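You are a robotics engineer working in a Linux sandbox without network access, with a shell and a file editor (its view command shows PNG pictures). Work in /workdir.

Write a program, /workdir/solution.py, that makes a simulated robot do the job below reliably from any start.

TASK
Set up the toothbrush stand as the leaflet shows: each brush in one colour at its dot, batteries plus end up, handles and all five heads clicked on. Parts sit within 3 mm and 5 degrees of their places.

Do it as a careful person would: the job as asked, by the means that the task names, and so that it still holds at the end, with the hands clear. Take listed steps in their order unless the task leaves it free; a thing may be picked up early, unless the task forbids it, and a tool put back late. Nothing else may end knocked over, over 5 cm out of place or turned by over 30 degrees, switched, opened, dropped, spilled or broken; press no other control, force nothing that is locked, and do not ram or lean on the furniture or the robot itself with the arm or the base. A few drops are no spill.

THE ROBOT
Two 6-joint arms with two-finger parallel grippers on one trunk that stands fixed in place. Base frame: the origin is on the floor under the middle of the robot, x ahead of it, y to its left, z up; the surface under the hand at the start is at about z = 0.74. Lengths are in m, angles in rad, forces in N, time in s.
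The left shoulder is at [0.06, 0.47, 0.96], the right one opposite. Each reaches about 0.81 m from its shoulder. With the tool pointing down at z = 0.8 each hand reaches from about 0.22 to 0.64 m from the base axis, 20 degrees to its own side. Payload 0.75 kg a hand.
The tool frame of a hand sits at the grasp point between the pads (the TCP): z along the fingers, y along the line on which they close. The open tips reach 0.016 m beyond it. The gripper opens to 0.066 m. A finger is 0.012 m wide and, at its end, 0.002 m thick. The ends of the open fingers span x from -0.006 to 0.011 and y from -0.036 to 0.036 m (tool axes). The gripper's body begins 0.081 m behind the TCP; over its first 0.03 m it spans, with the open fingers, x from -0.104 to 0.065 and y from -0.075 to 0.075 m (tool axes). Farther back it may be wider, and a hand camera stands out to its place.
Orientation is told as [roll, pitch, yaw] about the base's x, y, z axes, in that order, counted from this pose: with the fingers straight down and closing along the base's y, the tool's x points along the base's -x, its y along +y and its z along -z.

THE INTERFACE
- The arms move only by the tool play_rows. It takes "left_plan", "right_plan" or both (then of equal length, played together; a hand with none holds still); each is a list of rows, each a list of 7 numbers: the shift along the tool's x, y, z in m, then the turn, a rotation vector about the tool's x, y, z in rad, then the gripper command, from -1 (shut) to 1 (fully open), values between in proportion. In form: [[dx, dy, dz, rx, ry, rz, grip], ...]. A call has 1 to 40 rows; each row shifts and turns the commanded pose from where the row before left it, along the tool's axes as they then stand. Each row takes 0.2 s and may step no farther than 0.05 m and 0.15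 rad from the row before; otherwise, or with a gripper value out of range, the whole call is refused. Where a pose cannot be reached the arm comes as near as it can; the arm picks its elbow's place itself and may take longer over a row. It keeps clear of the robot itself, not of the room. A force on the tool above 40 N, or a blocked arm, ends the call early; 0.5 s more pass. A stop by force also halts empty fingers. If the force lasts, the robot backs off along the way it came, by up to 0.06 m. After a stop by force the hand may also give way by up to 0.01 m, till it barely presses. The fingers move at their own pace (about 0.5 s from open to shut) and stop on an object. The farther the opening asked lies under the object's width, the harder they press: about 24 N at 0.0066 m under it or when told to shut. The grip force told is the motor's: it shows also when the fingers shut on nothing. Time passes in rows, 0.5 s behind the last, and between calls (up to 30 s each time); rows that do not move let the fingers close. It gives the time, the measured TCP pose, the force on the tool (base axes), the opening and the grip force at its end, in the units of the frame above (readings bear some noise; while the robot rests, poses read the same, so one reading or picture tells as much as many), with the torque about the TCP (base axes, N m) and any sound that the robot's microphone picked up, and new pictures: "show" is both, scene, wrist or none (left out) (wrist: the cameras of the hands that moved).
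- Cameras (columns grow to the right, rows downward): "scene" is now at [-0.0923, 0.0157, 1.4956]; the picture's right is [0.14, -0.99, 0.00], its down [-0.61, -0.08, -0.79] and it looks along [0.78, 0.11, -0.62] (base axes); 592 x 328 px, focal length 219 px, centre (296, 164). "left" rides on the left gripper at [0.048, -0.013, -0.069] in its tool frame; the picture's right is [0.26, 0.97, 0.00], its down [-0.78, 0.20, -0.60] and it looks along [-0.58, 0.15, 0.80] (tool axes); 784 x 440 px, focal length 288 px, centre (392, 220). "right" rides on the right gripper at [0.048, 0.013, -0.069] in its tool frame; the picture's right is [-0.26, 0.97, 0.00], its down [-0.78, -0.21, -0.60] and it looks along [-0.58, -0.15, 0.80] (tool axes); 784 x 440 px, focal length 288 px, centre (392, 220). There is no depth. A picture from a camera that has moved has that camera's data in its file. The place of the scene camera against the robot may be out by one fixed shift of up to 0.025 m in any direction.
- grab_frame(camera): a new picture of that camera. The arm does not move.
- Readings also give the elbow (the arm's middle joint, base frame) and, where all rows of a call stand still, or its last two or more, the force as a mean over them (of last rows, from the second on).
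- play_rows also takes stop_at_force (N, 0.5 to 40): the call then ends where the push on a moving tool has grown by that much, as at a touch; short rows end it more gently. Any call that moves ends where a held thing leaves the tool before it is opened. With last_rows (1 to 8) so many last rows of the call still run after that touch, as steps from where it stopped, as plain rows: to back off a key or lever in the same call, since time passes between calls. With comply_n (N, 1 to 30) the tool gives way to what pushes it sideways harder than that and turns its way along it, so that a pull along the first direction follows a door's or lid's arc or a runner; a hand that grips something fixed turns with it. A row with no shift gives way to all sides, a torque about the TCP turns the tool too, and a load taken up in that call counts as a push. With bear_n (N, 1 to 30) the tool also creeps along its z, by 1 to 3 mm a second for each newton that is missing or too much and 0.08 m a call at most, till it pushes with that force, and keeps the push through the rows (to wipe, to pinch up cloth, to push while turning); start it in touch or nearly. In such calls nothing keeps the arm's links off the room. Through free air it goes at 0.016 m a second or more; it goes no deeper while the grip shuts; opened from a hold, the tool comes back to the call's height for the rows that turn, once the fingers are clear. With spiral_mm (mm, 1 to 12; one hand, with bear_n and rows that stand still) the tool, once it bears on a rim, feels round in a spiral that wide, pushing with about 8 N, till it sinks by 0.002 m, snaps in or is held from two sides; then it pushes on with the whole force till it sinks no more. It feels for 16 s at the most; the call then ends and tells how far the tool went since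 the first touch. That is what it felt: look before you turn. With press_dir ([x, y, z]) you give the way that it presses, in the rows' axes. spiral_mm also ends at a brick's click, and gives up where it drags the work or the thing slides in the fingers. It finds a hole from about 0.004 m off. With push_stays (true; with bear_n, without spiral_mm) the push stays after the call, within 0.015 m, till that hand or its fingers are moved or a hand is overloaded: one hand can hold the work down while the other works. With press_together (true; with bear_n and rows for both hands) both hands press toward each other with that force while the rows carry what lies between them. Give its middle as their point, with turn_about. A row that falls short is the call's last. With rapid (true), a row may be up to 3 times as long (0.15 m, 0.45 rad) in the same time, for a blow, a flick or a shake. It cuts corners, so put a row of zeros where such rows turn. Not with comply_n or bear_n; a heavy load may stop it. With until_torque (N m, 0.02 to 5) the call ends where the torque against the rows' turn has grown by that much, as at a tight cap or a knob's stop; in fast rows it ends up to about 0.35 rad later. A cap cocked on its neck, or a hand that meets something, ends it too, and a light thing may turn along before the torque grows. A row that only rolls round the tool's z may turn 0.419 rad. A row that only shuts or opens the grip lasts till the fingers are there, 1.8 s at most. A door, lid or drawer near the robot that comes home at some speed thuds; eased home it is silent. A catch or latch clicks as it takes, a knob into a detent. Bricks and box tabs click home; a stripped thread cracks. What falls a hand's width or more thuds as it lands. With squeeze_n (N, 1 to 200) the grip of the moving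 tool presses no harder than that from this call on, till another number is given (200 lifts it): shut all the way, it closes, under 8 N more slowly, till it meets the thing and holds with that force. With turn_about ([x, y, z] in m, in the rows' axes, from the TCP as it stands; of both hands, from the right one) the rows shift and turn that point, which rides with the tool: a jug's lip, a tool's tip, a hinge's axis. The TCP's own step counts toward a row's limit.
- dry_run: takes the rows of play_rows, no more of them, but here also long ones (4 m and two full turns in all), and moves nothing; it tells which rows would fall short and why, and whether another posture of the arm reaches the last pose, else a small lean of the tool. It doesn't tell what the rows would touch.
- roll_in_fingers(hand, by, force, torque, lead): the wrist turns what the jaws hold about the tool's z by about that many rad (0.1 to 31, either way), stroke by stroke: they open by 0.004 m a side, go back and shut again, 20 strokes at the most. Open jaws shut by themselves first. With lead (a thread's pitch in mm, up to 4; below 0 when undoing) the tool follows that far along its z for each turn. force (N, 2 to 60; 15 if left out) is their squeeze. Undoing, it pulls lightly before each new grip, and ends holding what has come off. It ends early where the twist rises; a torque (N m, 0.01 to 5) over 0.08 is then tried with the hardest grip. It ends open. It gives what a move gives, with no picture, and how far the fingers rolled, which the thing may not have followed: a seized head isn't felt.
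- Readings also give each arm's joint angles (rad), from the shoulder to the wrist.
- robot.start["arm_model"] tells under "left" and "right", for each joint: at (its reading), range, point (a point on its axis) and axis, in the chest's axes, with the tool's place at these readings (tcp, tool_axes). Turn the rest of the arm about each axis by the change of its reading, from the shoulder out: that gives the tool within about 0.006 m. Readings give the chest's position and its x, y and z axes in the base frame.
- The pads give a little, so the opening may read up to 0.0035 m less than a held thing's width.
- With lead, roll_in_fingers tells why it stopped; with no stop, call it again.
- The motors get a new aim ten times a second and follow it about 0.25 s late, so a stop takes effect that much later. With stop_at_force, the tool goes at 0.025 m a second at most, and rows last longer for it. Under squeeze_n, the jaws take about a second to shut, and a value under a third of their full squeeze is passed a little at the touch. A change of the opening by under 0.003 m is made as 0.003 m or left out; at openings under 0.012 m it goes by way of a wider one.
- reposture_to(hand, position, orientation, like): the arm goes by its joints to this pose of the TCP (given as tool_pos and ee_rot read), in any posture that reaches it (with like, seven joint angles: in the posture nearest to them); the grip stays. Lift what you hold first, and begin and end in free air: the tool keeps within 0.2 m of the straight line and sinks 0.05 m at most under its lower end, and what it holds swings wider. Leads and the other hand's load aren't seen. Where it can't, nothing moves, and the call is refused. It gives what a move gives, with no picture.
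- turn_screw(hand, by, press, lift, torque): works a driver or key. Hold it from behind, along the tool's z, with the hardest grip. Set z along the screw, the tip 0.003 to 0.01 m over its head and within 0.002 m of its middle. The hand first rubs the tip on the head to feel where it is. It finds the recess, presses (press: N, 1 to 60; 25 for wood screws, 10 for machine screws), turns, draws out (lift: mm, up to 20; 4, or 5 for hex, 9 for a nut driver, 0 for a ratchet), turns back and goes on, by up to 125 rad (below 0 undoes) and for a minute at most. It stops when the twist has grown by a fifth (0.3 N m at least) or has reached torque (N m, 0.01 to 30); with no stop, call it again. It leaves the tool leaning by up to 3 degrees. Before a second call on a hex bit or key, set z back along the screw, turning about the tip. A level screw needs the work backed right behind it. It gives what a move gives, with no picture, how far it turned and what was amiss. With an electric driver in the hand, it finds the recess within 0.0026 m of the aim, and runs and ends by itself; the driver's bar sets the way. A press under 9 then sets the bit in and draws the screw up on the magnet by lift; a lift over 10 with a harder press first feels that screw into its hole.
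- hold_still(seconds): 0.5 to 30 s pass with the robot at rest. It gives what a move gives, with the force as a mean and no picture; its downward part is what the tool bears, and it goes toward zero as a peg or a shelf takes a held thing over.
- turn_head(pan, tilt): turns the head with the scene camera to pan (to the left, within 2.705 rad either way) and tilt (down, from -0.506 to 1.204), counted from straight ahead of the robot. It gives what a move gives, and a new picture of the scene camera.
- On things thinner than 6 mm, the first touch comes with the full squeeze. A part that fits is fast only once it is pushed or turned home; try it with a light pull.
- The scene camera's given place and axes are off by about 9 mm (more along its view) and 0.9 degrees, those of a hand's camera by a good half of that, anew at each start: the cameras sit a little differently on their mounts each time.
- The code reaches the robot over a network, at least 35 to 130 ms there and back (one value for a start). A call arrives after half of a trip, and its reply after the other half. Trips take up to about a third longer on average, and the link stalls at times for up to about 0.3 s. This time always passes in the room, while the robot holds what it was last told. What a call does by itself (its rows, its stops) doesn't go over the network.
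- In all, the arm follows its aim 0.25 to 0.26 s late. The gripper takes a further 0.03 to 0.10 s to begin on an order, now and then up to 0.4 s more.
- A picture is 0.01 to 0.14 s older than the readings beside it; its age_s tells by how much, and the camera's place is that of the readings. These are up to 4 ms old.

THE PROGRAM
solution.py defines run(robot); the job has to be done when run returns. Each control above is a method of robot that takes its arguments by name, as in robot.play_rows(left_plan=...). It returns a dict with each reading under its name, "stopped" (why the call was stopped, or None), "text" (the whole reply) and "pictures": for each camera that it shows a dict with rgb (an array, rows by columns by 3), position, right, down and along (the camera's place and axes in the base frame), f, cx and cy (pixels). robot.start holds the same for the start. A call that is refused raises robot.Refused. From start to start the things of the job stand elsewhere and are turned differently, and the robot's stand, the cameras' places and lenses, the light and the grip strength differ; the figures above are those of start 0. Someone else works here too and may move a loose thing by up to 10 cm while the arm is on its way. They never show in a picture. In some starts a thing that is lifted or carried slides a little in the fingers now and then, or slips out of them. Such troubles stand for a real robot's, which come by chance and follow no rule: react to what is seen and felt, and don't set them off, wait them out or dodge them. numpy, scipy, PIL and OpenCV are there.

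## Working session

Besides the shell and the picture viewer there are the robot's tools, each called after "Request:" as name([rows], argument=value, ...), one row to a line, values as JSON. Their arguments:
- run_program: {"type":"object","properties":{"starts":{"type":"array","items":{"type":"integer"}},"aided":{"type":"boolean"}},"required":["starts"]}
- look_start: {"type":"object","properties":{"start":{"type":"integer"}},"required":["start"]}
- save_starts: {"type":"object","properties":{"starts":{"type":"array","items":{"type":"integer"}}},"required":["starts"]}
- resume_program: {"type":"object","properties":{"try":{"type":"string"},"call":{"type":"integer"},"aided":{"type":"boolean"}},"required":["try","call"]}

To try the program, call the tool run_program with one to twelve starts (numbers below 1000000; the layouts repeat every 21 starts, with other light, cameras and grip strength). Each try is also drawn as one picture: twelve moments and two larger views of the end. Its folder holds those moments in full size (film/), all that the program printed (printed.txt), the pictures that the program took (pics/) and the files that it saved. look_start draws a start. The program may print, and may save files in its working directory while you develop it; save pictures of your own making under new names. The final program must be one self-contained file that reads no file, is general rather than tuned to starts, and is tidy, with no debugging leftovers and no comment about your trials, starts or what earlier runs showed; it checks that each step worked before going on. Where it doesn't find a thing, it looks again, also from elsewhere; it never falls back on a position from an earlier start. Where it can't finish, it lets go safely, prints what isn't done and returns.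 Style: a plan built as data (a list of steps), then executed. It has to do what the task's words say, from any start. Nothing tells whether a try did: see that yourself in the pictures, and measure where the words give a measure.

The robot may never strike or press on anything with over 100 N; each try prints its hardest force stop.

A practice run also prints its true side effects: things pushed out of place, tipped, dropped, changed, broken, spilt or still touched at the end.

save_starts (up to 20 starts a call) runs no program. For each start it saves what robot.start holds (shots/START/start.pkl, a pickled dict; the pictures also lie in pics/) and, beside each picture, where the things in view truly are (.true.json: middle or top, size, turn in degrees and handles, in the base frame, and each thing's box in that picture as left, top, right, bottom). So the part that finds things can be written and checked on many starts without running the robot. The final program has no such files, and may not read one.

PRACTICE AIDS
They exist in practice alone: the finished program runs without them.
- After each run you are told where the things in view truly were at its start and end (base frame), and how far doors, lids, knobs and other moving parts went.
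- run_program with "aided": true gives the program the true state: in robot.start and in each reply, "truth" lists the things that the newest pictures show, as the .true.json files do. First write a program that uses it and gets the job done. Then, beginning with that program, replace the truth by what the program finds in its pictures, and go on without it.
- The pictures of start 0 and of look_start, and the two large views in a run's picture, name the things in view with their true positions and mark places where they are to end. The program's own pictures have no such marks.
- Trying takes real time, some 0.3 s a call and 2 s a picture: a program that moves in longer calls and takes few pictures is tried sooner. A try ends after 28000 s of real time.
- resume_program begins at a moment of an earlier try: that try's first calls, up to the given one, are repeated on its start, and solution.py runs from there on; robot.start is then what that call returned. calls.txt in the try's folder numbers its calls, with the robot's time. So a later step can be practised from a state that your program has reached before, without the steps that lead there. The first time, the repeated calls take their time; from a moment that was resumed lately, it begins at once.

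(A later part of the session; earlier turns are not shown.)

```bash
cd /workdir; cat src/10_geometry.py src/20_shapes.py src/30_arm.py src/60_world.py
```

```text
"""Sets up the toothbrush stand as its leaflet shows.

The hand cameras find every thing by fitting its known shape to the pictures.
Views of the stand calibrate both arms.  The stand is slid to where both arms
reach all of it, and the parts are then put on in the order of the leaflet,
each one steered by camera, pushed home and checked.

Lengths are in metres and angles in radians, except in the shape tables (mm).
A pose is a 4 x 4 matrix.
"""
import copy
import itertools
from dataclasses import dataclass, field, replace

import cv2
import numpy as np
from scipy.spatial.distance import cdist
from scipy.spatial.transform import Rotation

# ---------------------------------------------------------------- geometry

MM = 0.001
DEG = np.pi / 180
TABLE = 0.74
X, Y, Z = np.eye(3)


class Trouble(Exception):
    """A step did not work out."""


def turn(vector):
    """Rotation matrix of a rotation vector."""
    return cv2.Rodrigues(np.asarray(vector, float))[0]


def turn_vector(matrix):
    return Rotation.from_matrix(matrix).as_rotvec()


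def frame(position=(0, 0, 0), rotation=np.eye(3)):
    pose = np.eye(4)
    pose[:3, :3], pose[:3, 3] = rotation, position
    return pose


def level(x, y, z, yaw=0.0):
    """An upright pose."""
    return frame((x, y, z), turn(Z * yaw))


def yaw_of(pose):
    return np.arctan2(pose[1, 0], pose[0, 0])


def wrap(angle, period=2 * np.pi):
    return (angle + period / 2) % period - period / 2


def invert(pose):
    return frame(-pose[:3, 3] @ pose[:3, :3], pose[:3, :3].T)


def carry(pose, points):
    """Points of a frame, told in its parent frame."""
    return points @ pose[:3, :3].T + pose[:3, 3]


def localise(pose, points):
    """Points of the parent frame, told in the frame."""
    return (points - pose[:3, 3]) @ pose[:3, :3]


def shifted(pose, shift):
    moved = pose.copy()
    moved[..., :3, 3] += shift
    return moved


def nudged(pose, step):
    """The pose shifted by step[:3] and turned about its origin by step[3:]."""
    return frame(pose[:3, 3] + step[:3], turn(step[3:]) @ pose[:3, :3])


def step_between(start, end):
    """The step that nudges one pose into another."""
    return np.r_[end[:3, 3] - start[:3, 3],
                 turn_vector(end[:3, :3] @ start[:3, :3].T)]


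def length(vectors):
    return np.linalg.norm(vectors, axis=-1)


def unit(vectors):
    return vectors / (length(vectors)[..., None] + 1e-12)


def angle_between(a, b):
    return np.arccos(np.clip(unit(a) @ unit(b), -1, 1))


def ramp(value, low, high):
    """0 at low, 1 at high, straight in between."""
    return np.clip((value - low) / (high - low), 0, 1)


# ------------------------------------------------------------------ shapes

class Loft:
    """A solid given by rounded-rectangle sections along its z axis.

    A section is (z, radius, colour) or (z, (half x, half y, corner), colour),
    in mm; the colour is that of the surface from there to the next section.
    """

    def __init__(self, sections, place=np.eye(4), centres=((0, 0),)):
        self.place = place
        self.centres = np.pad(np.resize(centres, (len(sections), 2)) * MM,
                              ((1, 1), (0, 0)), "edge")
        self.flat = sections[0][0] == sections[-1][0]
        sections = [(sections[0][0], 0, sections[0][2]), *sections,
                    (sections[-1][0], 0, None)]
        self.z = np.array([s[0] for s in sections]) * MM
        self.size = np.array([np.ones(3) * s[1] for s in sections]) * MM
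        self.colours = [s[2] for s in sections[:-1]]
        straight = self.size[:, :2] - self.size[:, 2:]
        angles, corners = [], []
        signs = np.array([(1, -1), (1, 1), (-1, 1), (-1, -1), (1, -1)])
        for side in range(4):
            count = int(straight[:, 1 - side % 2].max() / (2 * MM))
            for share in (np.arange(count) + 0.5) / max(count, 1):
                angles.append(side * np.pi / 2)
                corners.append(signs[side] + share * (signs[side + 1] - signs[side]))
            for share in np.linspace(0, 1, 13)[:None if straight.any() else -1]:
                angles.append((side + share) * np.pi / 2)
                corners.append(signs[side + 1])
        out = np.c_[np.cos(angles), np.sin(angles)]
        rings = self.centres[:, None] + straight[:, None] * corners + self.size[:, None, 2:] * out
        self.rings = np.dstack([rings, self.z[:, None] + 0 * rings[..., 0]])
        self.along = np.c_[-out[:, 1], out[:, 0], 0 * out[:, 0]]
        self.rise = np.diff(self.rings, axis=0)
        self.normals = unit(np.cross(self.along, self.rise))

    def distance(self, points):
        """Distance to the solid (below zero inside), from points of its owner."""
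        points = localise(self.place, points)
        z = self.z[1:-1] + 1e-7 * np.arange(len(self.z) - 2)
        half_x, half_y, corner, x, y = (np.interp(points[..., 2], z, column)
                                        for column in np.c_[self.size, self.centres][1:-1].T)
        dx = np.abs(points[..., 0] - x) - half_x + corner
        dy = np.abs(points[..., 1] - y) - half_y + corner
        side = (np.hypot(np.maximum(dx, 0), np.maximum(dy, 0))
                + np.minimum(np.maximum(dx, dy), 0) - corner)
        end = np.maximum(z[0] - points[..., 2], points[..., 2] - z[-1])
        return (np.hypot(np.maximum(side, 0), np.maximum(end, 0))
                + np.minimum(np.maximum(side, end), 0))

    def outline(self, eye, spacing):
        """Edges seen from the eye, as (colour, points, tangents, inward)."""
        eye = localise(self.place, eye)
        facing = (self.normals * (eye - self.rings[:-1])).sum(-1)
        front = facing > 0
        edges = []
        for k, colour in enumerate(self.colours):
            if self.z[k + 1] - self.z[k] > 2 * MM:
                for i in np.flatnonzero(front[k] != np.roll(front[k], 1)):
                    share = facing[k, i] / (facing[k, i] - facing[k, i - 1])
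                    foot, rise, normal = (a[k, i] + share * (a[k, i - 1] - a[k, i])
                                          for a in (self.rings, self.rise, self.normals))
                    count = max(1, int(length(rise) / spacing))
                    points = foot + (np.arange(count)[:, None] + 0.5) / count * rise
                    edges.append((colour, points, rise + 0 * points, -normal + 0 * points))
            if k:
                ring = self.rings[k]
                run = np.cumsum(length(ring - np.roll(ring, 1, axis=0))) // spacing
                picked = run != np.roll(run, 1)
                below, above = self.colours[k - 1], colour
                convex = (self.rise[k] * self.normals[k - 1]).sum(-1) < -1e-6
                seam = front[k - 1] & front[k] & (below != above)
                lower = front[k - 1] & ~front[k] & convex
                upper = ~front[k - 1] & front[k] & (convex | self.flat)
                if above in PLAIN:
                    lower = lower | seam
                else:
                    upper = upper | seam
                edges.append((below, *(a[lower & picked] for a in
                                       (ring, self.along, -self.rise[k - 1]))))
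                edges.append((above, *(a[upper & picked] for a in
                                       (ring, self.along, self.rise[k]))))
        rotation = self.place[:3, :3].T
        return [(colour, carry(self.place, points), along @ rotation, inward @ rotation)
                for colour, points, along, inward in edges if colour and len(points)]


class Shape:
    """The lofts of one thing; flat ones are marks on its surface."""

    def __init__(self, *lofts):
        self.lofts = lofts
        self.solids = [loft for loft in lofts if not loft.flat]
        self.skin = np.vstack([carry(loft.place, loft.rings[1:-1].reshape(-1, 3))
                               for loft in self.solids])
        self.low, self.high = self.skin.min(0), self.skin.max(0)
        self.middle = (self.low + self.high) / 2
        self.radius = length(self.skin - self.middle).max()
        self.height = self.high[2]

    def distance(self, points):
        return np.min([loft.distance(points) for loft in self.solids], axis=0)


def mark(size, colour, x, y, z, rotation=np.eye(3)):
    return Loft([(0, size, colour)], frame(np.array([x, y, z]) * MM, rotation))


PLAIN = ("white", "steel", "black", "shade")
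FRONT = turn(X * np.pi / 2)
COLOURS = ("blue", "pink", "green")
STAND_TOP = 27
SOCKET_X = {"tube": -157.5, "blue": -100, "pink": -45, "green": 10, "hood": 71.5, "cup": 146}
PEG_Y = 15
HANDLE_HOLES = [level(x * MM, 57.5 * MM, 6 * MM) for x in (-56, 0, 56)]
HEAD_PEGS = [level(x * MM, 28 * MM, 12 * MM) for x in (-80, -40, 0, 40, 80)]
RING_POSTS = [level(x * MM, -28 * MM, 20 * MM) for x in (-56, 0, 56)]

STAND = Shape(
    Loft([(0, (190, 42.5, 14), "side"), (STAND_TOP, (190, 42.5, 14), "white")]),
    *[mark(5.25, colour, SOCKET_X[colour], -29, STAND_TOP) for colour in COLOURS])
HANDLE_BOARD = Shape(Loft([(0, (85, 87.5, 8), "shade"), (18, (85, 87.5, 8), "wood")]))
PEG_BOARD = Shape(Loft([(0, (100, 50, 4), "shade"), (12, (100, 50, 4), "wood")]))
LEAFLET = Shape(Loft([(0, (215, 5, 1), "white"), (280, (215, 25, 1), "white")],
                     centres=[(0, 3), (0, 100)]))
BATTERY = Shape(Loft([(0, 7.15, "black"), (36, 7.15, "red"), (49, 7.15, "steel")]))
HEAD = Shape(
    Loft([(0, 7.25, "white"), (10, 7.25, "white"), (55, 3.5, "white"), (60, 3.5, "white")]),
    Loft([(-2.5, 6.5, "white"), (3, 6.5, "white"), (3, 5.7, "white"), (10.5, 5.7, "shade")],
         frame(Z * 65.5 * MM, FRONT)))
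HOOD = Shape(Loft([(0, (20, 33, 7), "clear"), (85, (20, 33, 7), "clear")]))
TUBE = Shape(Loft([(0, 14, "white"), (21, 14, "red"), (122, (21, 1, 1), "red")]))
CUP = Shape(Loft([(0, 25, "yellow"), (82, 28.75, "yellow")]))


def case_shape(colour):
    return Shape(Loft([(0, 13, colour), (36, 13, colour), (36, 10.25, colour),
                       (44, 10.25, colour)]))


def handle_shape(colour):
    return Shape(Loft([(0, 13.2, colour), (28, 13.2, "white"), (45, 13.2, "white"),
                       (82, 11.3, "white"), (82, 5.8, "white"), (89, 5.8, "white"),
                       (89, 3, "steel"), (108, 3, "steel")]),
                 mark((5.5, 7.5, 5.5), colour, 0, -13.6, 48, FRONT))


def ring_shape(colour):
    return Shape(Loft([(0, 10.8, colour), (8, 10.8, colour)]))


@dataclass(eq=False)
class Thing:
    """A thing on the map; one that rides on a board or the stand has a seat on it."""
    name: str
    kind: str
    shape: Shape
    colour: str
    pose: np.ndarray = None
    carrier: "Thing" = None
    seat: np.ndarray = None

    def at(self, pose):
        """The same thing in another pose."""
        return replace(self, pose=pose)

    @property
    def seated(self):
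        return self.carrier is not None and self.carrier.kind == "stand"

    @property
    def upright(self):
        return self.pose[2, 2] > np.cos(12 * DEG)

    @property
    def middle(self):
        return carry(self.pose, self.shape.middle)

    def distance(self, points):
        return self.shape.distance(localise(self.pose, points))


# -------------------------------------------------------------- kinematics

UPPER_ARM = np.array([0.05955, 0, 0.3])
FOREARM = 0.3
HAND_LENGTH = 0.1998
POINTING_DOWN = np.diag([-1.0, 1.0, -1.0])
JOINT_LOW = np.array([-2.0, -1.7, 0.45, -2.2, 0.2, -2.95])
JOINT_HIGH = np.array([2.0, 1.18, 2.9, 2.2, 2.1, 2.95])


def tool_pose(position, azimuth, tilt):
    """The tool with level jaws, leaning by tilt so that it points out along azimuth."""
    return frame(position, turn(Z * azimuth) @ turn(Y * -tilt) @ POINTING_DOWN)


class Arm:
    """Joints: waist, shoulder, elbow, forearm roll, wrist pitch, wrist roll."""

    def __init__(self, side):
        self.sign = 1 if side == "left" else -1
        self.shoulder = np.array([0.06, 0.47 * self.sign, 0.96])
        self.sense = np.array([-1, 1, 1, -1, 1, -1]) if side == "left" else np.ones(6)

    def chain(self, joints):
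        """The tool's pose, and a point and the axis of each joint."""
        rotation, point, points, axes = np.eye(3), self.shoulder, [], []
        links = (0 * Z, UPPER_ARM, FOREARM * Z, 0 * Z, 0 * Z, HAND_LENGTH * Z)
        for angle, axis, link in zip(joints, (Z, Y, Y, Z, Y, Z), links):
            points.append(point)
            axes.append(rotation @ axis)
            rotation = rotation @ turn(axis * angle)
            point = point + rotation @ link
        return frame(point, rotation), np.array(points), np.array(axes)

    def tool(self, joints):
        return self.chain(joints)[0]

    def jacobian(self, joints):
        tool, points, axes = self.chain(joints)
        return np.vstack([np.cross(axes, tool[:3, 3] - points).T, axes.T])

    def joints(self, tools):
        """Elbow-up joint angles for one tool pose or many."""
        wrist = tools[..., :3, 3] - HAND_LENGTH * tools[..., :3, 2] - self.shoulder
        upper, lean = length(UPPER_ARM), np.arctan2(UPPER_ARM[0], UPPER_ARM[2])
        bend = np.arccos(np.clip((length(wrist) ** 2 - upper ** 2 - FOREARM ** 2)
                                 / (2 * upper * FOREARM), -1, 1))
        waist = np.arctan2(wrist[..., 1], wrist[..., 0])
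        shoulder = (np.arctan2(length(wrist[..., :2]), wrist[..., 2]) - lean
                    - np.arctan2(FOREARM * np.sin(bend), upper + FOREARM * np.cos(bend)))
        elbow = bend + lean
        forearm = Rotation.from_euler("ZY", np.stack([waist, shoulder + elbow], -1))
        rest = np.swapaxes(forearm.as_matrix(), -1, -2) @ tools[..., :3, :3]
        return np.stack([waist, shoulder, elbow,
                         np.arctan2(rest[..., 1, 2], rest[..., 0, 2]),
                         np.arccos(np.clip(rest[..., 2, 2], -1, 1)),
                         np.arctan2(rest[..., 2, 1], -rest[..., 2, 0])], -1)

    def leeway(self, tools):
        """How far the joints for these poses are from their useful limits."""
        joints = self.joints(tools)
        return np.minimum(joints - JOINT_LOW, JOINT_HIGH - joints).min(-1)


# Finger sections in the tool frame, mm: z, lowest and highest x, and how far
# its inner and outer face lie beyond half the opening.
FINGER = np.array([(15.7, -1.3, 8.8, 0, 1.8), (8, -4, 10.3, 0.7, 5.2), (0, -6.8, 11.9, 1.5, 8.7),
                   (-9, -10, 13.7, 2.3, 12.6), (-18, -13.1, 15.5, 3.2, 16.5),
                   (-32, -20, 19, 4.5, 22), (-44, -25, 26, 5, 25), (-56, -30, 32, 3, 27),
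                   (-72, -22, 22, 0, 27)]) * MM
# Balls that fill the gripper's body, mm: xs, ys, zs, radius.
BODY = [((-16, 0, 16), np.linspace(-64, 64, 11), (-91,), 13),
        ((36, 52), (-16, 0, 16), (-84,), 14),
        ((-24, 0), (-16, 16), (-120,), 20),
        ((-50, -75), (-12, 12), (-128,), 16),
        ((-100,), (-12, 12), (-118,), 18),
        ((0,), (0,), (-155, -185, -210), 32)]
FULL_OPEN = 0.066


def finger_points(opening, side):
    """Corners of one finger's sections in the tool frame."""
    return np.array([(x, side * (opening / 2 + y), z) for z, *spans in FINGER
                     for x in spans[:2] for y in spans[2:]])


def fingertips(opening):
    """The straight-edged ends of both fingers as a shape in the tool frame."""
    ends, lofts = FINGER[[4, 0]] / MM, []
    for side in (-1, 1):
        lofts.append(Loft(
            [(z, ((high - low) / 2, (outer - inner) / 2, 0.1), "finger")
             for z, low, high, inner, outer in ends],
            centres=[((low + high) / 2, side * (opening / MM + inner + outer) / 2)
                     for z, low, high, inner, outer in ends]))
        lofts[-1].colours[0] = None
    return Shape(*lofts)


def gripper_balls(opening):
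    """Rows of (x, y, z, radius) that stand for the gripper."""
    balls = [(x, side * (opening / 2 + y), z, 0) for z, low, high, inner, outer in FINGER
             for x in np.linspace(low, high, 2 + int((high - low) / 0.014))
             for y in np.linspace(inner, outer, 2 + int((outer - inner) / 0.014))
             for side in (-1, 1)]
    balls += [np.array([*centre, radius]) * MM for *spans, radius in BODY
              for centre in itertools.product(*spans)]
    return np.array(balls)


# ------------------------------------------------------------ the workplace

CRUISE = 0.135


def kit():
    parts = []
    for colour in COLOURS:
        parts += [Thing(f"{colour} case", "case", case_shape(colour), colour),
                  Thing(f"{colour} handle", "handle", handle_shape(colour), colour),
                  Thing(f"{colour} ring", "ring", ring_shape(colour), colour)]
    parts += [Thing("tube", "tube", TUBE, "red"), Thing("cup", "cup", CUP, "yellow"),
              Thing("hood", "hood", HOOD, "clear")]
    parts += [Thing("battery", "battery", BATTERY, "red") for _ in range(3)]
    return parts + [Thing("head", "head", HEAD, "white") for _ in range(5)]


class Workplace:
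    """What stands where, and how the hands get about in it."""

    def __init__(self, robot):
        self.robot = robot
        self.hands = [Hand(robot, "left"), Hand(robot, "right")]
        self.stand = Thing("stand", "stand", STAND, "white")
        self.leaflet = Thing("leaflet", "leaflet", LEAFLET, "white")
        self.handle_board = Thing("handle board", "board", HANDLE_BOARD, "wood")
        self.peg_board = Thing("peg board", "board", PEG_BOARD, "wood")
        self.fixtures = [self.stand, self.leaflet, self.handle_board, self.peg_board]
        self.parts = kit()
        for part in self.parts:
            part.carrier = {"handle": self.handle_board, "ring": self.peg_board,
                            "head": self.peg_board}.get(part.kind)
        for head, peg in zip(self.parts[-len(HEAD_PEGS):], HEAD_PEGS):
            head.seat = peg

    def riders(self, carrier):
        return [part for part in self.parts if part.carrier is carrier and part.seat is not None]

    def put(self, thing, pose):
        """Puts a thing on the map, with all that rides on it."""
        thing.pose = pose
        for rider in self.riders(thing):
            rider.pose = None if pose is None else pose @ rider.seat

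    def things(self, *without):
        """Everything whose place is known and that no hand holds."""
        without = [*without, *(hand.load for hand in self.hands)]
        return [thing for thing in self.fixtures + self.parts
                if thing.pose is not None and thing not in without]

    @staticmethod
    def clearance(tools, balls, things, table=True):
        """For each tool pose, the least gap (up to 3 cm) from balls in its frame."""
        centres = balls[:, :3] @ np.swapaxes(tools[:, :3, :3], 1, 2) + tools[:, None, :3, 3]
        gaps = centres[..., 2] - (TABLE if table else 0)
        for thing in things:
            beyond = np.abs(localise(thing.pose, centres) - thing.shape.middle)
            near = np.all(beyond < thing.shape.high - thing.shape.middle + balls[:, 3:] + 0.03, -1)
            if near.any():
                gaps[near] = np.minimum(gaps[near], thing.distance(centres[near]))
        return np.minimum((gaps - balls[:, 3]).min(1), 0.03)

    @staticmethod
    def bulk(hand):
        """Balls for a hand's gripper and for what it holds."""
        balls = gripper_balls(hand.opening)
        if hand.load:
            skin = carry(hand.hold, hand.load.shape.skin[::5])
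            balls = np.vstack([balls, np.c_[skin, np.zeros(len(skin))]])
        return balls

    def route(self, hand, tool):
        """Joint paths up, across and down to a pose, no higher than is needed."""
        ends, balls, things = np.array([hand.goal, tool]), self.bulk(hand), self.things()
        tight = self.clearance(ends, balls, things) - MM
        lowest = [(carry(end, balls[:, :3])[:, 2] - balls[:, 3]).min() for end in ends]
        short = length(ends[0, :3, 3] - ends[1, :3, 3]) < 0.03
        for height in np.arange(TABLE + (0 if short else CRUISE), TABLE + 0.34, 0.02):
            up, down = (hand.line(end, shifted(end, Z * max(0, height - low)))
                        for end, low in zip(ends, lowest))
            across = np.linspace(up[-1], down[-1], int(np.abs(down[-1] - up[-1]).max() / 0.04) + 2)
            tools = np.array([hand.arm.tool(joints) for joints in across])
            away = length(tools[:, None, :3, 3] - ends[:, :3, 3])
            if np.all(self.clearance(tools, balls, things)
                      > np.minimum((tight + 0.3 * away).min(1), 0.022)):
                break
        return up, across, [*down[::-1], hand.arm.joints(tool)]

    def move(self, hand, tool):
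        paths = zip(self.route(hand, tool), (GENTLE, FAST, GENTLE))
        hand.play([command for path, pace in paths for command in hand.commands(path, pace)])

    def travel(self, hand, tool):
        """Moves a hand through free air, with the other one out of the way."""
        for other in self.hands:
            if other is not hand:
                self.park(other)
        self.move(hand, tool)

    def park(self, hand, directly=False):
        if not hand.parked:
            rest = tool_pose((0.33, 0.55 * hand.arm.sign, 1.04), 0.3 * hand.arm.sign, 0)
            if not directly:
                self.move(hand, rest)
            hand.reposture(rest)
            hand.parked = True

    def viewpoints(self, hand, point, distances, floor=TABLE + 0.16, swings=range(-90, 91, 15)):
        """Free tool poses from which the camera sees a point below the fingertips."""
        bearing = np.arctan2(*(point - hand.arm.shoulder)[1::-1])
        sight = turn(Y * -15 * DEG) @ Z
        tools = np.array([tool_pose(point, bearing + swing * DEG, tilt * DEG)
                          @ frame(-hand.mount[:3, 3] - distance * sight)
                          for distance in distances for swing in swings
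                          for tilt in (-12, 0, 12, 24, 36)])
        tools = tools[(hand.arm.leeway(tools) > 0.05) & (tools[:, 2, 3] > floor)]
        return tools[self.clearance(tools, gripper_balls(FULL_OPEN), self.things()) > 0.029]

    def look_from(self, hand, tool):
        self.travel(hand, tool)
        hand.jaw = hand.jaw if hand.load else FULL_OPEN
        hand.play([hand.command] * 2)
        return hand.look()
```

```bash
cd /workdir; cat src/40_vision.py src/70_grasps.py src/78_slide.py
```

```text
# ------------------------------------------------------------------ vision

CLIPPED = 250
EDGE_SPACING = 4
# Colour: hue from, hue to (degrees), then ramps for saturation up, saturation
# down, brightness up and brightness down; brightness is 1 for the lit stand.
ANY = (-2, -1)
NEVER = (9, 8)
PALETTE = {
    "red": (-3, 17, (0.19, 0.27), NEVER, (0.08, 0.14), NEVER),
    "pink": (-62, -3, (0.06, 0.10), NEVER, (0.08, 0.14), NEVER),
    "green": (92, 165, (0.08, 0.13), NEVER, (0.06, 0.12), NEVER),
    "blue": (195, 232, (0.13, 0.19), NEVER, (0.06, 0.12), NEVER),
    "yellow": (34, 58, (0.22, 0.28), NEVER, (0.08, 0.14), NEVER),
    "wood": (28, 52, (0.07, 0.11), (0.29, 0.24), (0.30, 0.45), NEVER),
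    "table": (8, 29, (0.03, 0.06), (0.3, 0.25), (0.05, 0.1), (0.95, 0.8)),
    "clear": (175, 245, (0.01, 0.035), (0.22, 0.17), (0.15, 0.25), NEVER),
    "white": (-360, 360, ANY, (0.11, 0.06), (0.25, 0.45), NEVER),
    "side": (-360, 360, ANY, (0.11, 0.06), (0.25, 0.45), NEVER),
    "steel": (-360, 360, ANY, (0.13, 0.07), (0.08, 0.2), NEVER),
    "black": (-360, 360, ANY, (0.14, 0.08), ANY, (0.36, 0.22)),
    "finger": (-360, 360, ANY, NEVER, ANY, (0.5, 0.25)),
    "shade": (-360, 360, ANY, NEVER, ANY, NEVER),
}


def likeness(rgb, colour, lenient=False):
    """How much, from 0 to 1, white-balanced pixels look like a colour.

    A lenient rating allows for glare, shade and light thrown back by other things.
    """
    low, high, *ramps = PALETTE[colour]
    if lenient:
        ramps = np.array(ramps) * [[0.5], [1.4], [0.5], [1.5]]
    red, green, blue = np.moveaxis(rgb, -1, 0)
    total = red + green + blue + 0.08
    warm, yellow = (red - (green + blue) / 2) / total, 0.866 * (green - blue) / total
    hue = (np.degrees(np.arctan2(yellow, warm)) + 80) % 360 - 80
    saturation, brightness = np.hypot(warm, yellow), rgb.max(-1)
    score = ramp(np.minimum(hue - low, high - hue), -3, 3)
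    for value, ends in zip((saturation, saturation, brightness, brightness), ramps):
        score = score * ramp(value, *ends)
    return score.astype(np.float32)


class View:
    """A picture with the pose of its camera."""

    def __init__(self, picture, pose, white):
        self.picture, self.raw = picture, picture["rgb"]
        rgb = (self.raw / white).astype(np.float32)
        self.rgb = np.where(self.raw < CLIPPED, rgb, rgb.max(-1, keepdims=True))
        self.focal = picture["f"]
        self.centre = np.array([picture["cx"], picture["cy"]]) - 0.5
        self.pose = pose
        self.free = np.zeros(self.raw.shape[:2], np.uint8)
        self.free[2:-2, 2:-2] = 1
        self.maps = {}

    @property
    def eye(self):
        return self.pose[:3, 3]

    def pixels(self, points):
        local = localise(self.pose, points)
        return local[..., :2] / np.maximum(local[..., 2:], 0.002) * self.focal + self.centre

    def on_plane(self, pixels, z):
        """Where the rays through these pixels come down to a height."""
        flat = (np.asarray(pixels) - self.centre) / self.focal
        rays = np.concatenate([flat, 1 + 0 * flat[..., :1]], -1) @ self.pose[:3, :3].T
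        return self.eye + rays * (z - self.eye[2]) / np.minimum(rays[..., 2:], -1e-3)

    def map(self, colour):
        if colour not in self.maps:
            self.maps[colour] = likeness(cv2.GaussianBlur(self.rgb, (0, 0), 0.7), colour)
        return self.maps[colour]

    def shows(self, points):
        return sample(self.free, self.pixels(points)) > 0

    def hull(self, points, canvas=None):
        """Paints the convex outline of some points."""
        canvas = np.zeros_like(self.free) if canvas is None else canvas
        corners = np.clip(self.pixels(points), -2e4, 2e4) * 8
        return cv2.fillConvexPoly(canvas, cv2.convexHull(corners.astype(np.int32)), 1, shift=3)

    def hide_fingers(self, tool, opening):
        fingers = np.zeros_like(self.free)
        for side in (-1, 1):
            corners = carry(tool, finger_points(opening, side))
            for first in range(0, len(corners) - 4, 4):
                self.hull(corners[first:first + 8], fingers)
        dark = cv2.morphologyEx((self.map("black") > 0.5).astype(np.uint8),
                                cv2.MORPH_OPEN, disc(2))
        fingers = cv2.erode(fingers, disc(9)) | (cv2.dilate(fingers, disc(16)) & dark)
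        self.free &= 1 - cv2.dilate(fingers, disc(3))


def disc(radius):
    return cv2.getStructuringElement(cv2.MORPH_ELLIPSE, (2 * radius + 1,) * 2)


def sample(image, pixels):
    """The image's values at any pixel positions; zero outside it."""
    count = pixels.size // 2
    grid = np.zeros((count // 256 + 1, 256, 2), np.float32)
    grid.reshape(-1, 2)[:count] = np.clip(pixels, -9, 9999).reshape(-1, 2)
    values = cv2.remap(image, grid, None, cv2.INTER_LINEAR).reshape(-1, *image.shape[2:])
    return values[:count].reshape(pixels.shape[:-1] + image.shape[2:])


def hidden(points, eye, things):
    """Which points lie behind or inside one of the things."""
    blocked = np.zeros(len(points), bool)
    rays, reach = unit(eye - points), length(eye - points)
    for thing in things:
        along = ((thing.middle - points) * rays).sum(1)
        miss = length(points + rays * along[:, None] - thing.middle)
        live = np.flatnonzero((miss < thing.shape.radius) & ~blocked)
        run = np.maximum(along[live] - thing.shape.radius, 1.2 * MM)
        end = np.minimum(along + thing.shape.radius, reach)
        while len(live):
            gap = thing.distance(points[live] + rays[live] * run[:, None])
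            blocked[live[(gap < -0.3 * MM) & (run < end[live])]] = True
            run = run + np.clip(0.7 * gap, 1.5 * MM, 20 * MM)
            going = ~blocked[live] & (run < end[live])
            live, run = live[going], run[going]
    return blocked


class Outline:
    """The visible edge points of a thing in a view, kept in its own or another frame."""

    def __init__(self, view, thing, others=(), relative=np.eye(4)):
        self.view = view
        eye = localise(thing.pose, view.eye)
        spacing = EDGE_SPACING * length(view.eye - thing.middle) / view.focal
        edges = [edge for loft in thing.shape.lofts for edge in loft.outline(eye, spacing)]
        colours = np.concatenate([[edge[0]] * len(edge[1]) for edge in edges] or [[]])
        points, along, inward = (np.vstack([edge[i] for edge in edges] or [np.zeros((0, 3))])
                                 for i in (1, 2, 3))
        world = carry(thing.pose, points)
        seen = view.shows(world)
        seen[seen] = ~hidden(world[seen], view.eye, [thing, *others])
        self.share = seen.sum() / max(len(seen), 1)
        self.colours, self.points = colours[seen], carry(relative, points[seen])
        self.along, self.inward = (unit(way[seen]) @ relative[:3, :3].T for way in (along, inward))

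    def search(self, pose, reach, credit):
        """Looks across each edge, reach pixels either way, for the true edge.

        Credit is what a sharp edge counts for even where its colour is wrong.
        """
        view = self.view
        pixels = view.pixels(carry(pose, self.points))
        along, inward = (view.pixels(carry(pose, self.points + 0.1 * MM * way)) - pixels
                         for way in (self.along, self.inward))
        along = unit(along)
        out = np.c_[-along[:, 1], along[:, 0]]
        self.out = out = out * -np.sign((out * inward).sum(1))[:, None]
        stride = 0.5 if reach < 8 else 1.0
        offsets = stride * np.arange(-int(reach / stride) - 6, int(reach / stride) + 7)
        line = pixels[:, None] + offsets[:, None] * out[:, None]
        rgb = sum(sample(view.rgb, line + k * along[:, None]) for k in (-1, 0, 1)) / 3
        like = np.zeros(rgb.shape[:2])
        for colour in set(self.colours):
            rows = self.colours == colour
            like[rows] = 0.4 * likeness(rgb[rows], colour) + 0.6 * likeness(rgb[rows], colour, True)

        def moved(values, by):
            return values[:, 6 + by:values.shape[1] - 6 + by]

        inside, outside = (sum(moved(like, way * k) for k in (3, 4, 5)) / 3 for way in (-1, 1))
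        change = length(moved(rgb, 1) - moved(rgb, -1)) / (length(moved(rgb, 0)) + 0.2)
        free = sample(view.free, line)
        score = (np.sqrt(change) * np.maximum(inside * (1 - 0.6 * outside), credit)
                 * moved(free, -2) * moved(free, 2))
        near = np.exp(-0.5 * (offsets[6:-6] / reach) ** 2)
        best, rows = np.argmax(score * near, axis=1), np.arange(len(pixels))
        window = rgb[rows[:, None], best[:, None] + 6 + np.arange(-4, 5)]
        contrast = unit(window[:, -1] + window[:, -2] - window[:, 0] - window[:, 1])
        slope = np.maximum((np.diff(window, axis=1) * contrast[:, None]).sum(-1), 0) ** 2
        middle = slope @ np.arange(-3.5, 4) / (slope.sum(1) + 1e-12)
        self.found = pixels + (offsets[best + 6] + stride * middle)[:, None] * out
        rivals = np.where(out @ out.T > 0.7, cdist(self.found, pixels), np.inf)
        own = length(self.found - pixels) < rivals.min(1, initial=np.inf) + 1
        self.weight = ramp(score[rows, best], 0.06, 0.25) * own

    def misfit(self, pose):
        """Pixels from the model's edges to the found ones, and their slope by a nudge."""
        world = carry(pose, self.points)
        local = localise(self.view.pose, world)
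        depth = np.maximum(local[:, 2:], 0.002)
        slope = np.c_[self.out, -(self.out * local[:, :2] / depth).sum(1)]
        slope = slope * self.view.focal / depth @ self.view.pose[:3, :3].T
        return (((self.found - self.view.pixels(world)) * self.out).sum(1),
                np.c_[slope, np.cross(world - pose[:3, 3], slope)])


@dataclass
class Fit:
    pose: np.ndarray
    information: np.ndarray
    match: float
    count: int
    share: float
    outlines: list = field(repr=False)
    agreed: np.ndarray = field(repr=False)

    def agreeing(self, colours):
        """The share of the edges of these colours that the pictures bear out."""
        chosen = np.concatenate([np.isin(outline.colours, colours) for outline in self.outlines])
        return self.agreed[chosen].sum() / max(chosen.sum(), 8)

    def merit(self, thing):
        return np.sqrt(self.match * self.agreeing([thing.colour]))


def doubt(shift, tilt, pose=np.eye(4)):
    """Information matrix for spreads (mm, degrees) along a pose's axes."""
    axes = np.kron(np.eye(2), pose[:3, :3])
    spread = np.r_[np.ones(3) * shift * MM, np.ones(3) * tilt * DEG]
    return axes @ np.diag(spread ** -2.0) @ axes.T


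def fit(thing, views, prior, reach, others=(), guess=None, riders=(), credit=0):
    """Fits the edges of a thing and its riders to the views, within a prior about its pose."""
    trial = thing.at(thing.pose if guess is None else guess)
    others = [other for other in others if other not in riders and (
        other.shape is not thing.shape or length(other.middle - thing.middle) > 8 * MM)]
    places = [np.eye(4), *(invert(thing.pose) @ rider.pose for rider in riders)]
    reaches = [reach * 0.6 ** k for k in range(9) if reach * 0.6 ** k > 3] + [3, 2.5]
    for number, reach in enumerate(reaches):
        if number in (0, 2, len(reaches) - 1):
            group = [one.at(trial.pose @ place) for one, place in zip([thing, *riders], places)]
            outlines = [Outline(view, one, [*others, *(two for two in group if two is not one)], place)
                        for view in views for one, place in zip(group, places)]
        for outline in outlines:
            outline.search(trial.pose, reach, credit)
        weight = np.concatenate([outline.weight for outline in outlines])
        scale = max(0.6, reach / 4)
        for _ in range(3):
            errors, slopes = (np.concatenate(parts) for parts in
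                              zip(*(outline.misfit(trial.pose) for outline in outlines)))
            trust = weight / (1 + (errors / scale) ** 2) / (1.5 * scale) ** 2
            information = slopes.T @ (slopes * trust[:, None])
            pull = slopes.T @ (trust * errors) + prior @ step_between(trial.pose, thing.pose)
            trial.pose = nudged(trial.pose, np.linalg.solve(information + prior, pull))
    agreed = weight * (np.abs(errors) < 1.3)
    return Fit(trial.pose, information, agreed.sum() / max(len(agreed), 1), len(agreed),
               max(outline.share for outline in outlines), outlines, agreed)


def track(thing, view, prior, guesses, others=(), riders=()):
    """The best of several fits to one view of a thing that is known to be about there."""
    def worth(found):
        step = step_between(thing.pose, found.pose)
        return found.match + 0.3 * found.agreeing(COLOURS) - 0.01 * step @ prior @ step

    return max((fit(thing, [view], prior, reach, others, guess, riders, 0.3 * (reach < 7))
                for guess, reach in guesses), key=worth)


def evidence(views, colour, points):
    """From -1 (something else) over 0 (unseen) to 1 (that colour) for each point."""
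    total, seen = 0, 0
    for view in views:
        pixels = view.pixels(points)
        weight = sample(view.free, pixels) * (0.35 / length(points - view.eye)) ** 2
        total, seen = total + weight * (2 * sample(view.map(colour), pixels) - 1), seen + weight
    return ((total - 0.05) / (seen + 0.1)).astype(np.float32)


class Ground:
    """A map of the table seen from above."""

    def __init__(self, xs, ys, cell):
        self.cell = cell
        self.xy = np.stack(np.meshgrid(np.arange(*xs, cell), np.arange(*ys, cell),
                                       indexing="ij"), -1)

    def at(self, z):
        return np.dstack([self.xy, z + 0 * self.xy[..., 0]])

    def evidence(self, views, colour, z):
        return evidence(views, colour, self.at(z))

    def best_place(self, layers, yaws, span):
        """The (score, x, y, yaw) at which patterns best match their evidence.

        A layer is an evidence map and a function giving weights at local points.
        """
        half = int(span / self.cell)
        steps = np.arange(-half, half + 1) * self.cell
        grid = np.stack(np.meshgrid(steps, steps, [0], indexing="ij"), -1)[:, :, 0]
        best = (-np.inf,)
        for yaw in yaws:
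            local, score = grid @ turn(Z * yaw), 0
            for signs, pattern in layers:
                weights = pattern(local).astype(np.float32)
                score = score + cv2.filter2D(signs, -1, weights / np.abs(weights).sum(),
                                             borderType=cv2.BORDER_CONSTANT) / len(layers)
            cell = np.unravel_index(score.argmax(), score.shape)
            best = max(best, (score[cell], *self.xy[cell], yaw))
        return best


def slab_pattern(shape, rim=0.02):
    """Weights for a slab's top: for its colour within, against it all round."""
    def pattern(points):
        gap = shape.distance(points + Z * shape.height)
        return 1.0 * (gap <= 0) - (gap > 4 * MM) * (gap < rim)
    return pattern


def spot_pattern(x, y, radius):
    return lambda points: 1.0 * (length(points - [x, y, 0]) < radius)



# ---------------------------------------------------------- choosing grasps

PINCH = np.array([3.7, 0, 10]) * MM
FINGERTIP = np.array([3.7, 0, 15.7]) * MM
TILTS = np.array([-45, -30, -15, 0, 8, 16, 24, 32, 40, 48, 56]) * DEG
AZIMUTHS = np.arange(0, 360, 10) * DEG
JAW_MARGIN = 5 * MM
# Grips of each kind, best first: height, width (mm), and for a flat place the
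# azimuth of the tool (degrees, or half a turn from that).
GRIPS = {"case": [(30, 26, None)],
         "battery": [(47, 14.3, None), (30, 14.3, None)],
         "handle": [(68, 24, None)],
         "ring": [(7.7, 21.6, None)],
         "head": [(24, 12.1, None), (36, 10.2, None), (48, 8.2, None)],
         "hood": [(70, 40, 90)],
         "tube": [(98, 8.2, 0), (32, 28, None)],
         "cup": [(64, 55.9, None)]}
RELAY = {"head": 1.0, "ring": 0.6, "tube": 0.1}
SQUEEZE = {"hood": 12, "tube": 10, "cup": 10}


@dataclass
class Move:
    """One hand takes a part by a grasp (the tool in the part's frame) to a pose."""
    hand: Hand
    grasp: np.ndarray
    width: float
    goal: np.ndarray
    cost: float


def stand_off(part, grasp):
    """How far the tool backs out along its fingers to be well clear of the part."""
    skin = localise(grasp, part.shape.skin)
    between = np.abs(skin[:, 0] - PINCH[0]) < 0.03
    return 0.028 - skin[between, 2].min(initial=0)


class Grasps:
    """Rates all ways to hold a part, by hand, grip, tilt and azimuth."""

    def __init__(self, place, part):
        self.place, self.part, self.grips = place, part, GRIPS[part.kind]
        self.tools = np.array([[[tool_pose(Z * height * MM, azimuth, tilt) @ frame(-PINCH)
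                                 for azimuth in AZIMUTHS] for tilt in TILTS]
                               for height, _, _ in self.grips])
        self.own = np.zeros(self.tools.shape[:3])
        for number, (_, width, azimuth) in enumerate(self.grips):
            gaps = place.clearance(self.tools[number].reshape(-1, 4, 4), gripper_balls(width * MM),
                                   [part.at(np.eye(4))], table=False)
            fits = gaps.reshape(len(TILTS), -1) > -1.5 * MM
            if azimuth is not None:
                fits &= np.abs(wrap(AZIMUTHS - azimuth * DEG, np.pi)) < DEG
            awkward = 0.3 * number + ((TILTS - 16 * DEG) / (50 * DEG)) ** 2 + 0.5 * (TILTS < 0)
            self.own[number] = np.where(fits, awkward[:, None], np.inf)

    def costs(self, pose, things):
        """What it costs to have the part in a pose, for every way to hold it."""
        costs = np.full((2, *self.own.shape), np.inf)
        things = [thing for thing in things
                  if length(thing.middle - pose[:3, 3]) < thing.shape.radius + 0.3]
        for side, hand in enumerate(self.place.hands):
            for number, (_, width, _) in enumerate(self.grips):
                tools = pose @ self.tools[number]
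                leeway = np.minimum(hand.arm.leeway(tools.reshape(-1, 4, 4)),
                                    hand.arm.leeway(shifted(tools, Z * 0.04).reshape(-1, 4, 4)))
                leeway = leeway.reshape(tools.shape[:2])
                live = (leeway > 0.03) & np.isfinite(self.own[number])
                if not live.any():
                    continue
                tools, balls = tools[live], gripper_balls(width * MM + 2 * JAW_MARGIN)
                gaps = self.place.clearance(tools, balls, things)
                for shift in [*(Z * np.array([[0.02], [0.045], [0.075]])),
                              *(-tools[:, :3, 2] * np.array([[[0.02]], [[0.045]]]))]:
                    free = gaps > 0
                    gaps[free] = np.minimum(gaps[free], self.place.clearance(
                        shifted(tools, shift)[free], balls, things))
                cost = (2.5 * ramp(gaps, 12 * MM, 0) ** 2 + 1.5 * ramp(leeway[live], 0.3, 0) ** 2
                        + self.own[number][live])
                costs[side, number][live] = np.where(gaps > 0.5 * MM, cost, np.inf)
        return costs

    def join(self, starts, ends, goal, turns):
        """The cheapest move between two cost tables, the goal turned by any of some steps."""
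        totals = np.array([starts + np.roll(ends, -steps, axis=-1) for steps in turns])
        choice, side, *way = np.unravel_index(totals.argmin(), totals.shape)
        return Move(self.place.hands[side], self.tools[tuple(way)], self.grips[way[0]][1] * MM,
                    goal @ level(0, 0, 0, AZIMUTHS[turns[choice]]), totals.min())

    def turns(self):
        """The azimuth steps by which the part may be turned without a difference."""
        count = len(AZIMUTHS)
        return (range(count) if self.part.kind in ROUND
                else (0, count // 2) if self.part.kind == "hood" else (0,))

    def plan(self, goal, spots):
        """The moves that bring the part to a goal: directly, or by way of one of the spots."""
        things, anyhow = self.place.things(self.part), range(len(AZIMUTHS))
        starts, ends = self.costs(self.part.pose, things), self.costs(goal, things)
        best = [self.join(starts, ends, goal, self.turns())]
        for spot in spots if best[0].cost > 4 else ():
            middles = self.costs(spot, things)
            for steps in (0,) if self.part.kind in ROUND else anyhow:
                there = np.roll(middles, -steps, axis=-1)
                moves = [self.join(starts, there, spot @ level(0, 0, 0, AZIMUTHS[steps]),
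                                   anyhow if self.part.kind in ROUND else (0,)),
                         self.join(there, ends, goal, self.turns())]
                if sum(move.cost for move in moves) + 1 < sum(move.cost for move in best):
                    best = moves
        return best


# --------------------------------------------------------- sliding the stand

# Walls of the stand that the jaws can pinch: x, y, the tool's azimuth, width
# and how deep the fingertips go (mm and degrees).
WALLS = [(-128, 0, 90, 32, 8), (-17.5, 0, 90, 31, 8), (181.4, 0, 90, 18, 6),
         (146, 34.6, 0, 16.5, 6), (146, -34.6, 0, 16.5, 6)]
WALL_MARGIN = 8 * MM
FRICTION_RADIUS = 0.14
STRIDE = 0.02


@dataclass
class Drag:
    """Strokes that slide the stand, each as (wall, its poses on the way)."""
    cost: float
    end: np.ndarray
    strokes: list
    swept: frozenset


def levels(places):
    """Poses on the table for rows of (x, y, yaw)."""
    poses = np.zeros((*places.shape[:-1], 4, 4)) + np.eye(4)
    cos, sin = np.cos(places[..., 2]), np.sin(places[..., 2])
    poses[..., :2, :2] = np.stack([cos, -sin, sin, cos], -1).reshape(*cos.shape, 2, 2)
    poses[..., :2, 3], poses[..., 2, 3] = places[..., :2], TABLE
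    return poses


def wall_grasps(wall):
    x, y, azimuth, _, depth = wall
    return np.array([tool_pose(np.array([x, y, STAND_TOP - depth + 2.5 * np.sin(tilt * DEG)]) * MM,
                               (azimuth + flip) * DEG, tilt * DEG) @ frame(-FINGERTIP)
                     for tilt in (12, 0, 24) for flip in (0, 180)])


class Slider:
    """Finds where the stand has to be for the hands to do all steps, and a way there."""

    def __init__(self, place):
        self.place, self.rated = place, {}
        self.grasps = {part.kind: Grasps(place, part) for part in kit()}

    def stretch(self, pose):
        """A quick measure of how far the arms have to reach with the stand in a pose."""
        far = {name: [length(carry(pose, X * x * MM)[:2] - hand.arm.shoulder[:2])
                      for hand in self.place.hands] for name, x in SOCKET_X.items()}
        over = [min(far["tube"]) - 0.58, min(far["cup"]) - 0.62, min(far["hood"]) - 0.58,
                *(far[colour][0] - 0.68 for colour in COLOURS),
                *(far[colour][1] - 0.69 for colour in COLOURS)]
        return 12 * np.maximum(over, 0).sum()

    def trouble(self, pose):
        """What the steps would cost beyond the usual with the stand in a pose."""
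        stand = self.place.stand.at(pose)
        parts, total = finished(stand), 0
        fixtures = [stand, *(thing for thing in self.place.things() if thing.kind == "leaflet")]
        for number in (18, 17, 19, 16, 12, 14, 0, 2, 6, 8, 9):
            part = parts[number]
            costs = self.grasps[part.kind].costs(part.pose, fixtures + parts[:number])
            costs = costs.reshape(2, -1).min(1)
            sources = [other.middle for other in self.place.things() if other.kind == part.kind]
            nearer = int(np.mean(sources, axis=0)[1] < 0.1) if sources else 0
            total += max(0, min(costs[nearer], costs.min() + RELAY.get(part.kind, 0.2)) - 0.6)
            if total > 9:
                break
        return total

    def strokes(self, drag):
        """The drags that are one straight pull on one wall longer."""
        things = self.place.things(self.place.stand)
        outlines = [carry(thing.pose, thing.shape.skin[thing.shape.skin[:, 2] < 0.05][::4]
                          if thing.upright else thing.shape.skin[::4]) for thing in things]
        ways = np.array([turn(Z * angle * DEG)[:2, 0] for angle in range(0, 360, 15)])
        for wall in WALLS:
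            places, path = np.tile(drag.end, (len(ways), 1)), []
            for _ in range(9):
                path.append(places)
                arm = levels(places)[:, :2, :2] @ np.array(wall[:2]) * MM
                spin = ((arm[:, 0] * ways[:, 1] - arm[:, 1] * ways[:, 0])
                        / (FRICTION_RADIUS ** 2 + (arm ** 2).sum(1)))
                places = places + STRIDE * np.c_[ways - spin[:, None] * arm[:, ::-1] * [-1, 1], spin]
            path = np.stack(path, 1)
            poses = levels(path)
            tools = poses[:, :, None] @ wall_grasps(wall)
            reached = np.array([hand.arm.leeway(tools.reshape(-1, 4, 4)).reshape(tools.shape[:3])
                                for hand in self.place.hands]) > 0.15
            fine = np.logical_and.accumulate(reached & (length(tools[..., :2, 3]) > 0.24), axis=2)
            fine = fine.any((0, 3)) & (path[..., 0] - 0.19 * np.abs(np.cos(path[..., 2])) > 0.2)
            fine &= path[..., 0] > 0.35
            hits = []
            for thing, outline in zip(things, outlines):
                local = (outline[:, :2] - path[:, :, None, :2]) @ poses[:, :, :2, :2]
                gaps = length(np.maximum(np.abs(local) - STAND.high[:2], 0)).min(-1)
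                hits.append(np.logical_or.accumulate(gaps < np.minimum(gaps[:, :1] - MM, 0.016), 1))
                if thing.kind in ("board", "leaflet"):
                    fine &= ~hits[-1]
            for way, count in zip(*np.nonzero(np.logical_and.accumulate(fine, axis=1))):
                swept = drag.swept | {thing for thing, hit in zip(things, hits) if hit[way, count]}
                if count > 1:
                    yield Drag(drag.cost + 0.25 + 0.04 * count + 0.4 * len(swept - drag.swept),
                               path[way, count], [*drag.strokes, (wall, poses[way, :count + 1])],
                               swept)

    def hold(self, stroke, things):
        """The hand and grasp that clear the things best during a stroke, with the gap."""
        wall, poses = stroke
        best, balls = (-1, None, None), gripper_balls(wall[3] * MM + 2 * WALL_MARGIN)
        for hand, grasp in itertools.product(self.place.hands, wall_grasps(wall)):
            tools = poses @ grasp
            if hand.arm.leeway(tools).min() > 0.15:
                tools = np.array([*tools, *shifted(tools[[0, -1]], Z * 0.04)])
                gap = min(self.place.clearance(tools, balls, things, table=False).min(), 0.02)
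                if gap > best[0]:
                    best = (gap, hand, grasp)
        return best

    def plan(self):
        """The best drag of up to three strokes, which may be none."""
        stand = self.place.stand
        start = Drag(0, np.r_[stand.pose[:2, 3], yaw_of(stand.pose)], [], frozenset())
        cells, fresh = {None: start}, [start]

        def promise(drag):
            return drag.cost + self.stretch(levels(drag.end))

        for _ in range(3):
            grown = {}
            for drag in (longer for drag in fresh for longer in self.strokes(drag)):
                cell = tuple(np.round(drag.end / (0.03, 0.03, 10 * DEG)))
                if cell not in cells or drag.cost < cells[cell].cost:
                    cells[cell] = grown[cell] = drag
            fresh = sorted(grown.values(), key=promise)[:120:3]
        best, rated = (self.trouble(stand.pose) - 0.3, start), 0
        for drag in sorted(cells.values(), key=promise):
            if drag.cost >= best[0]:
                continue
            fixed = [thing for thing in self.place.things(stand) if thing not in drag.swept]
            if all(self.hold(stroke, fixed)[0] > 0.008 for stroke in drag.strokes):
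                best = min(best, (drag.cost + self.trouble(levels(drag.end)), drag),
                           key=lambda choice: choice[0])
                rated += 1
                if rated > (25 if best[0] < 6 else 80):
                    break
        self.cost = best[0]
        return best[1]
```

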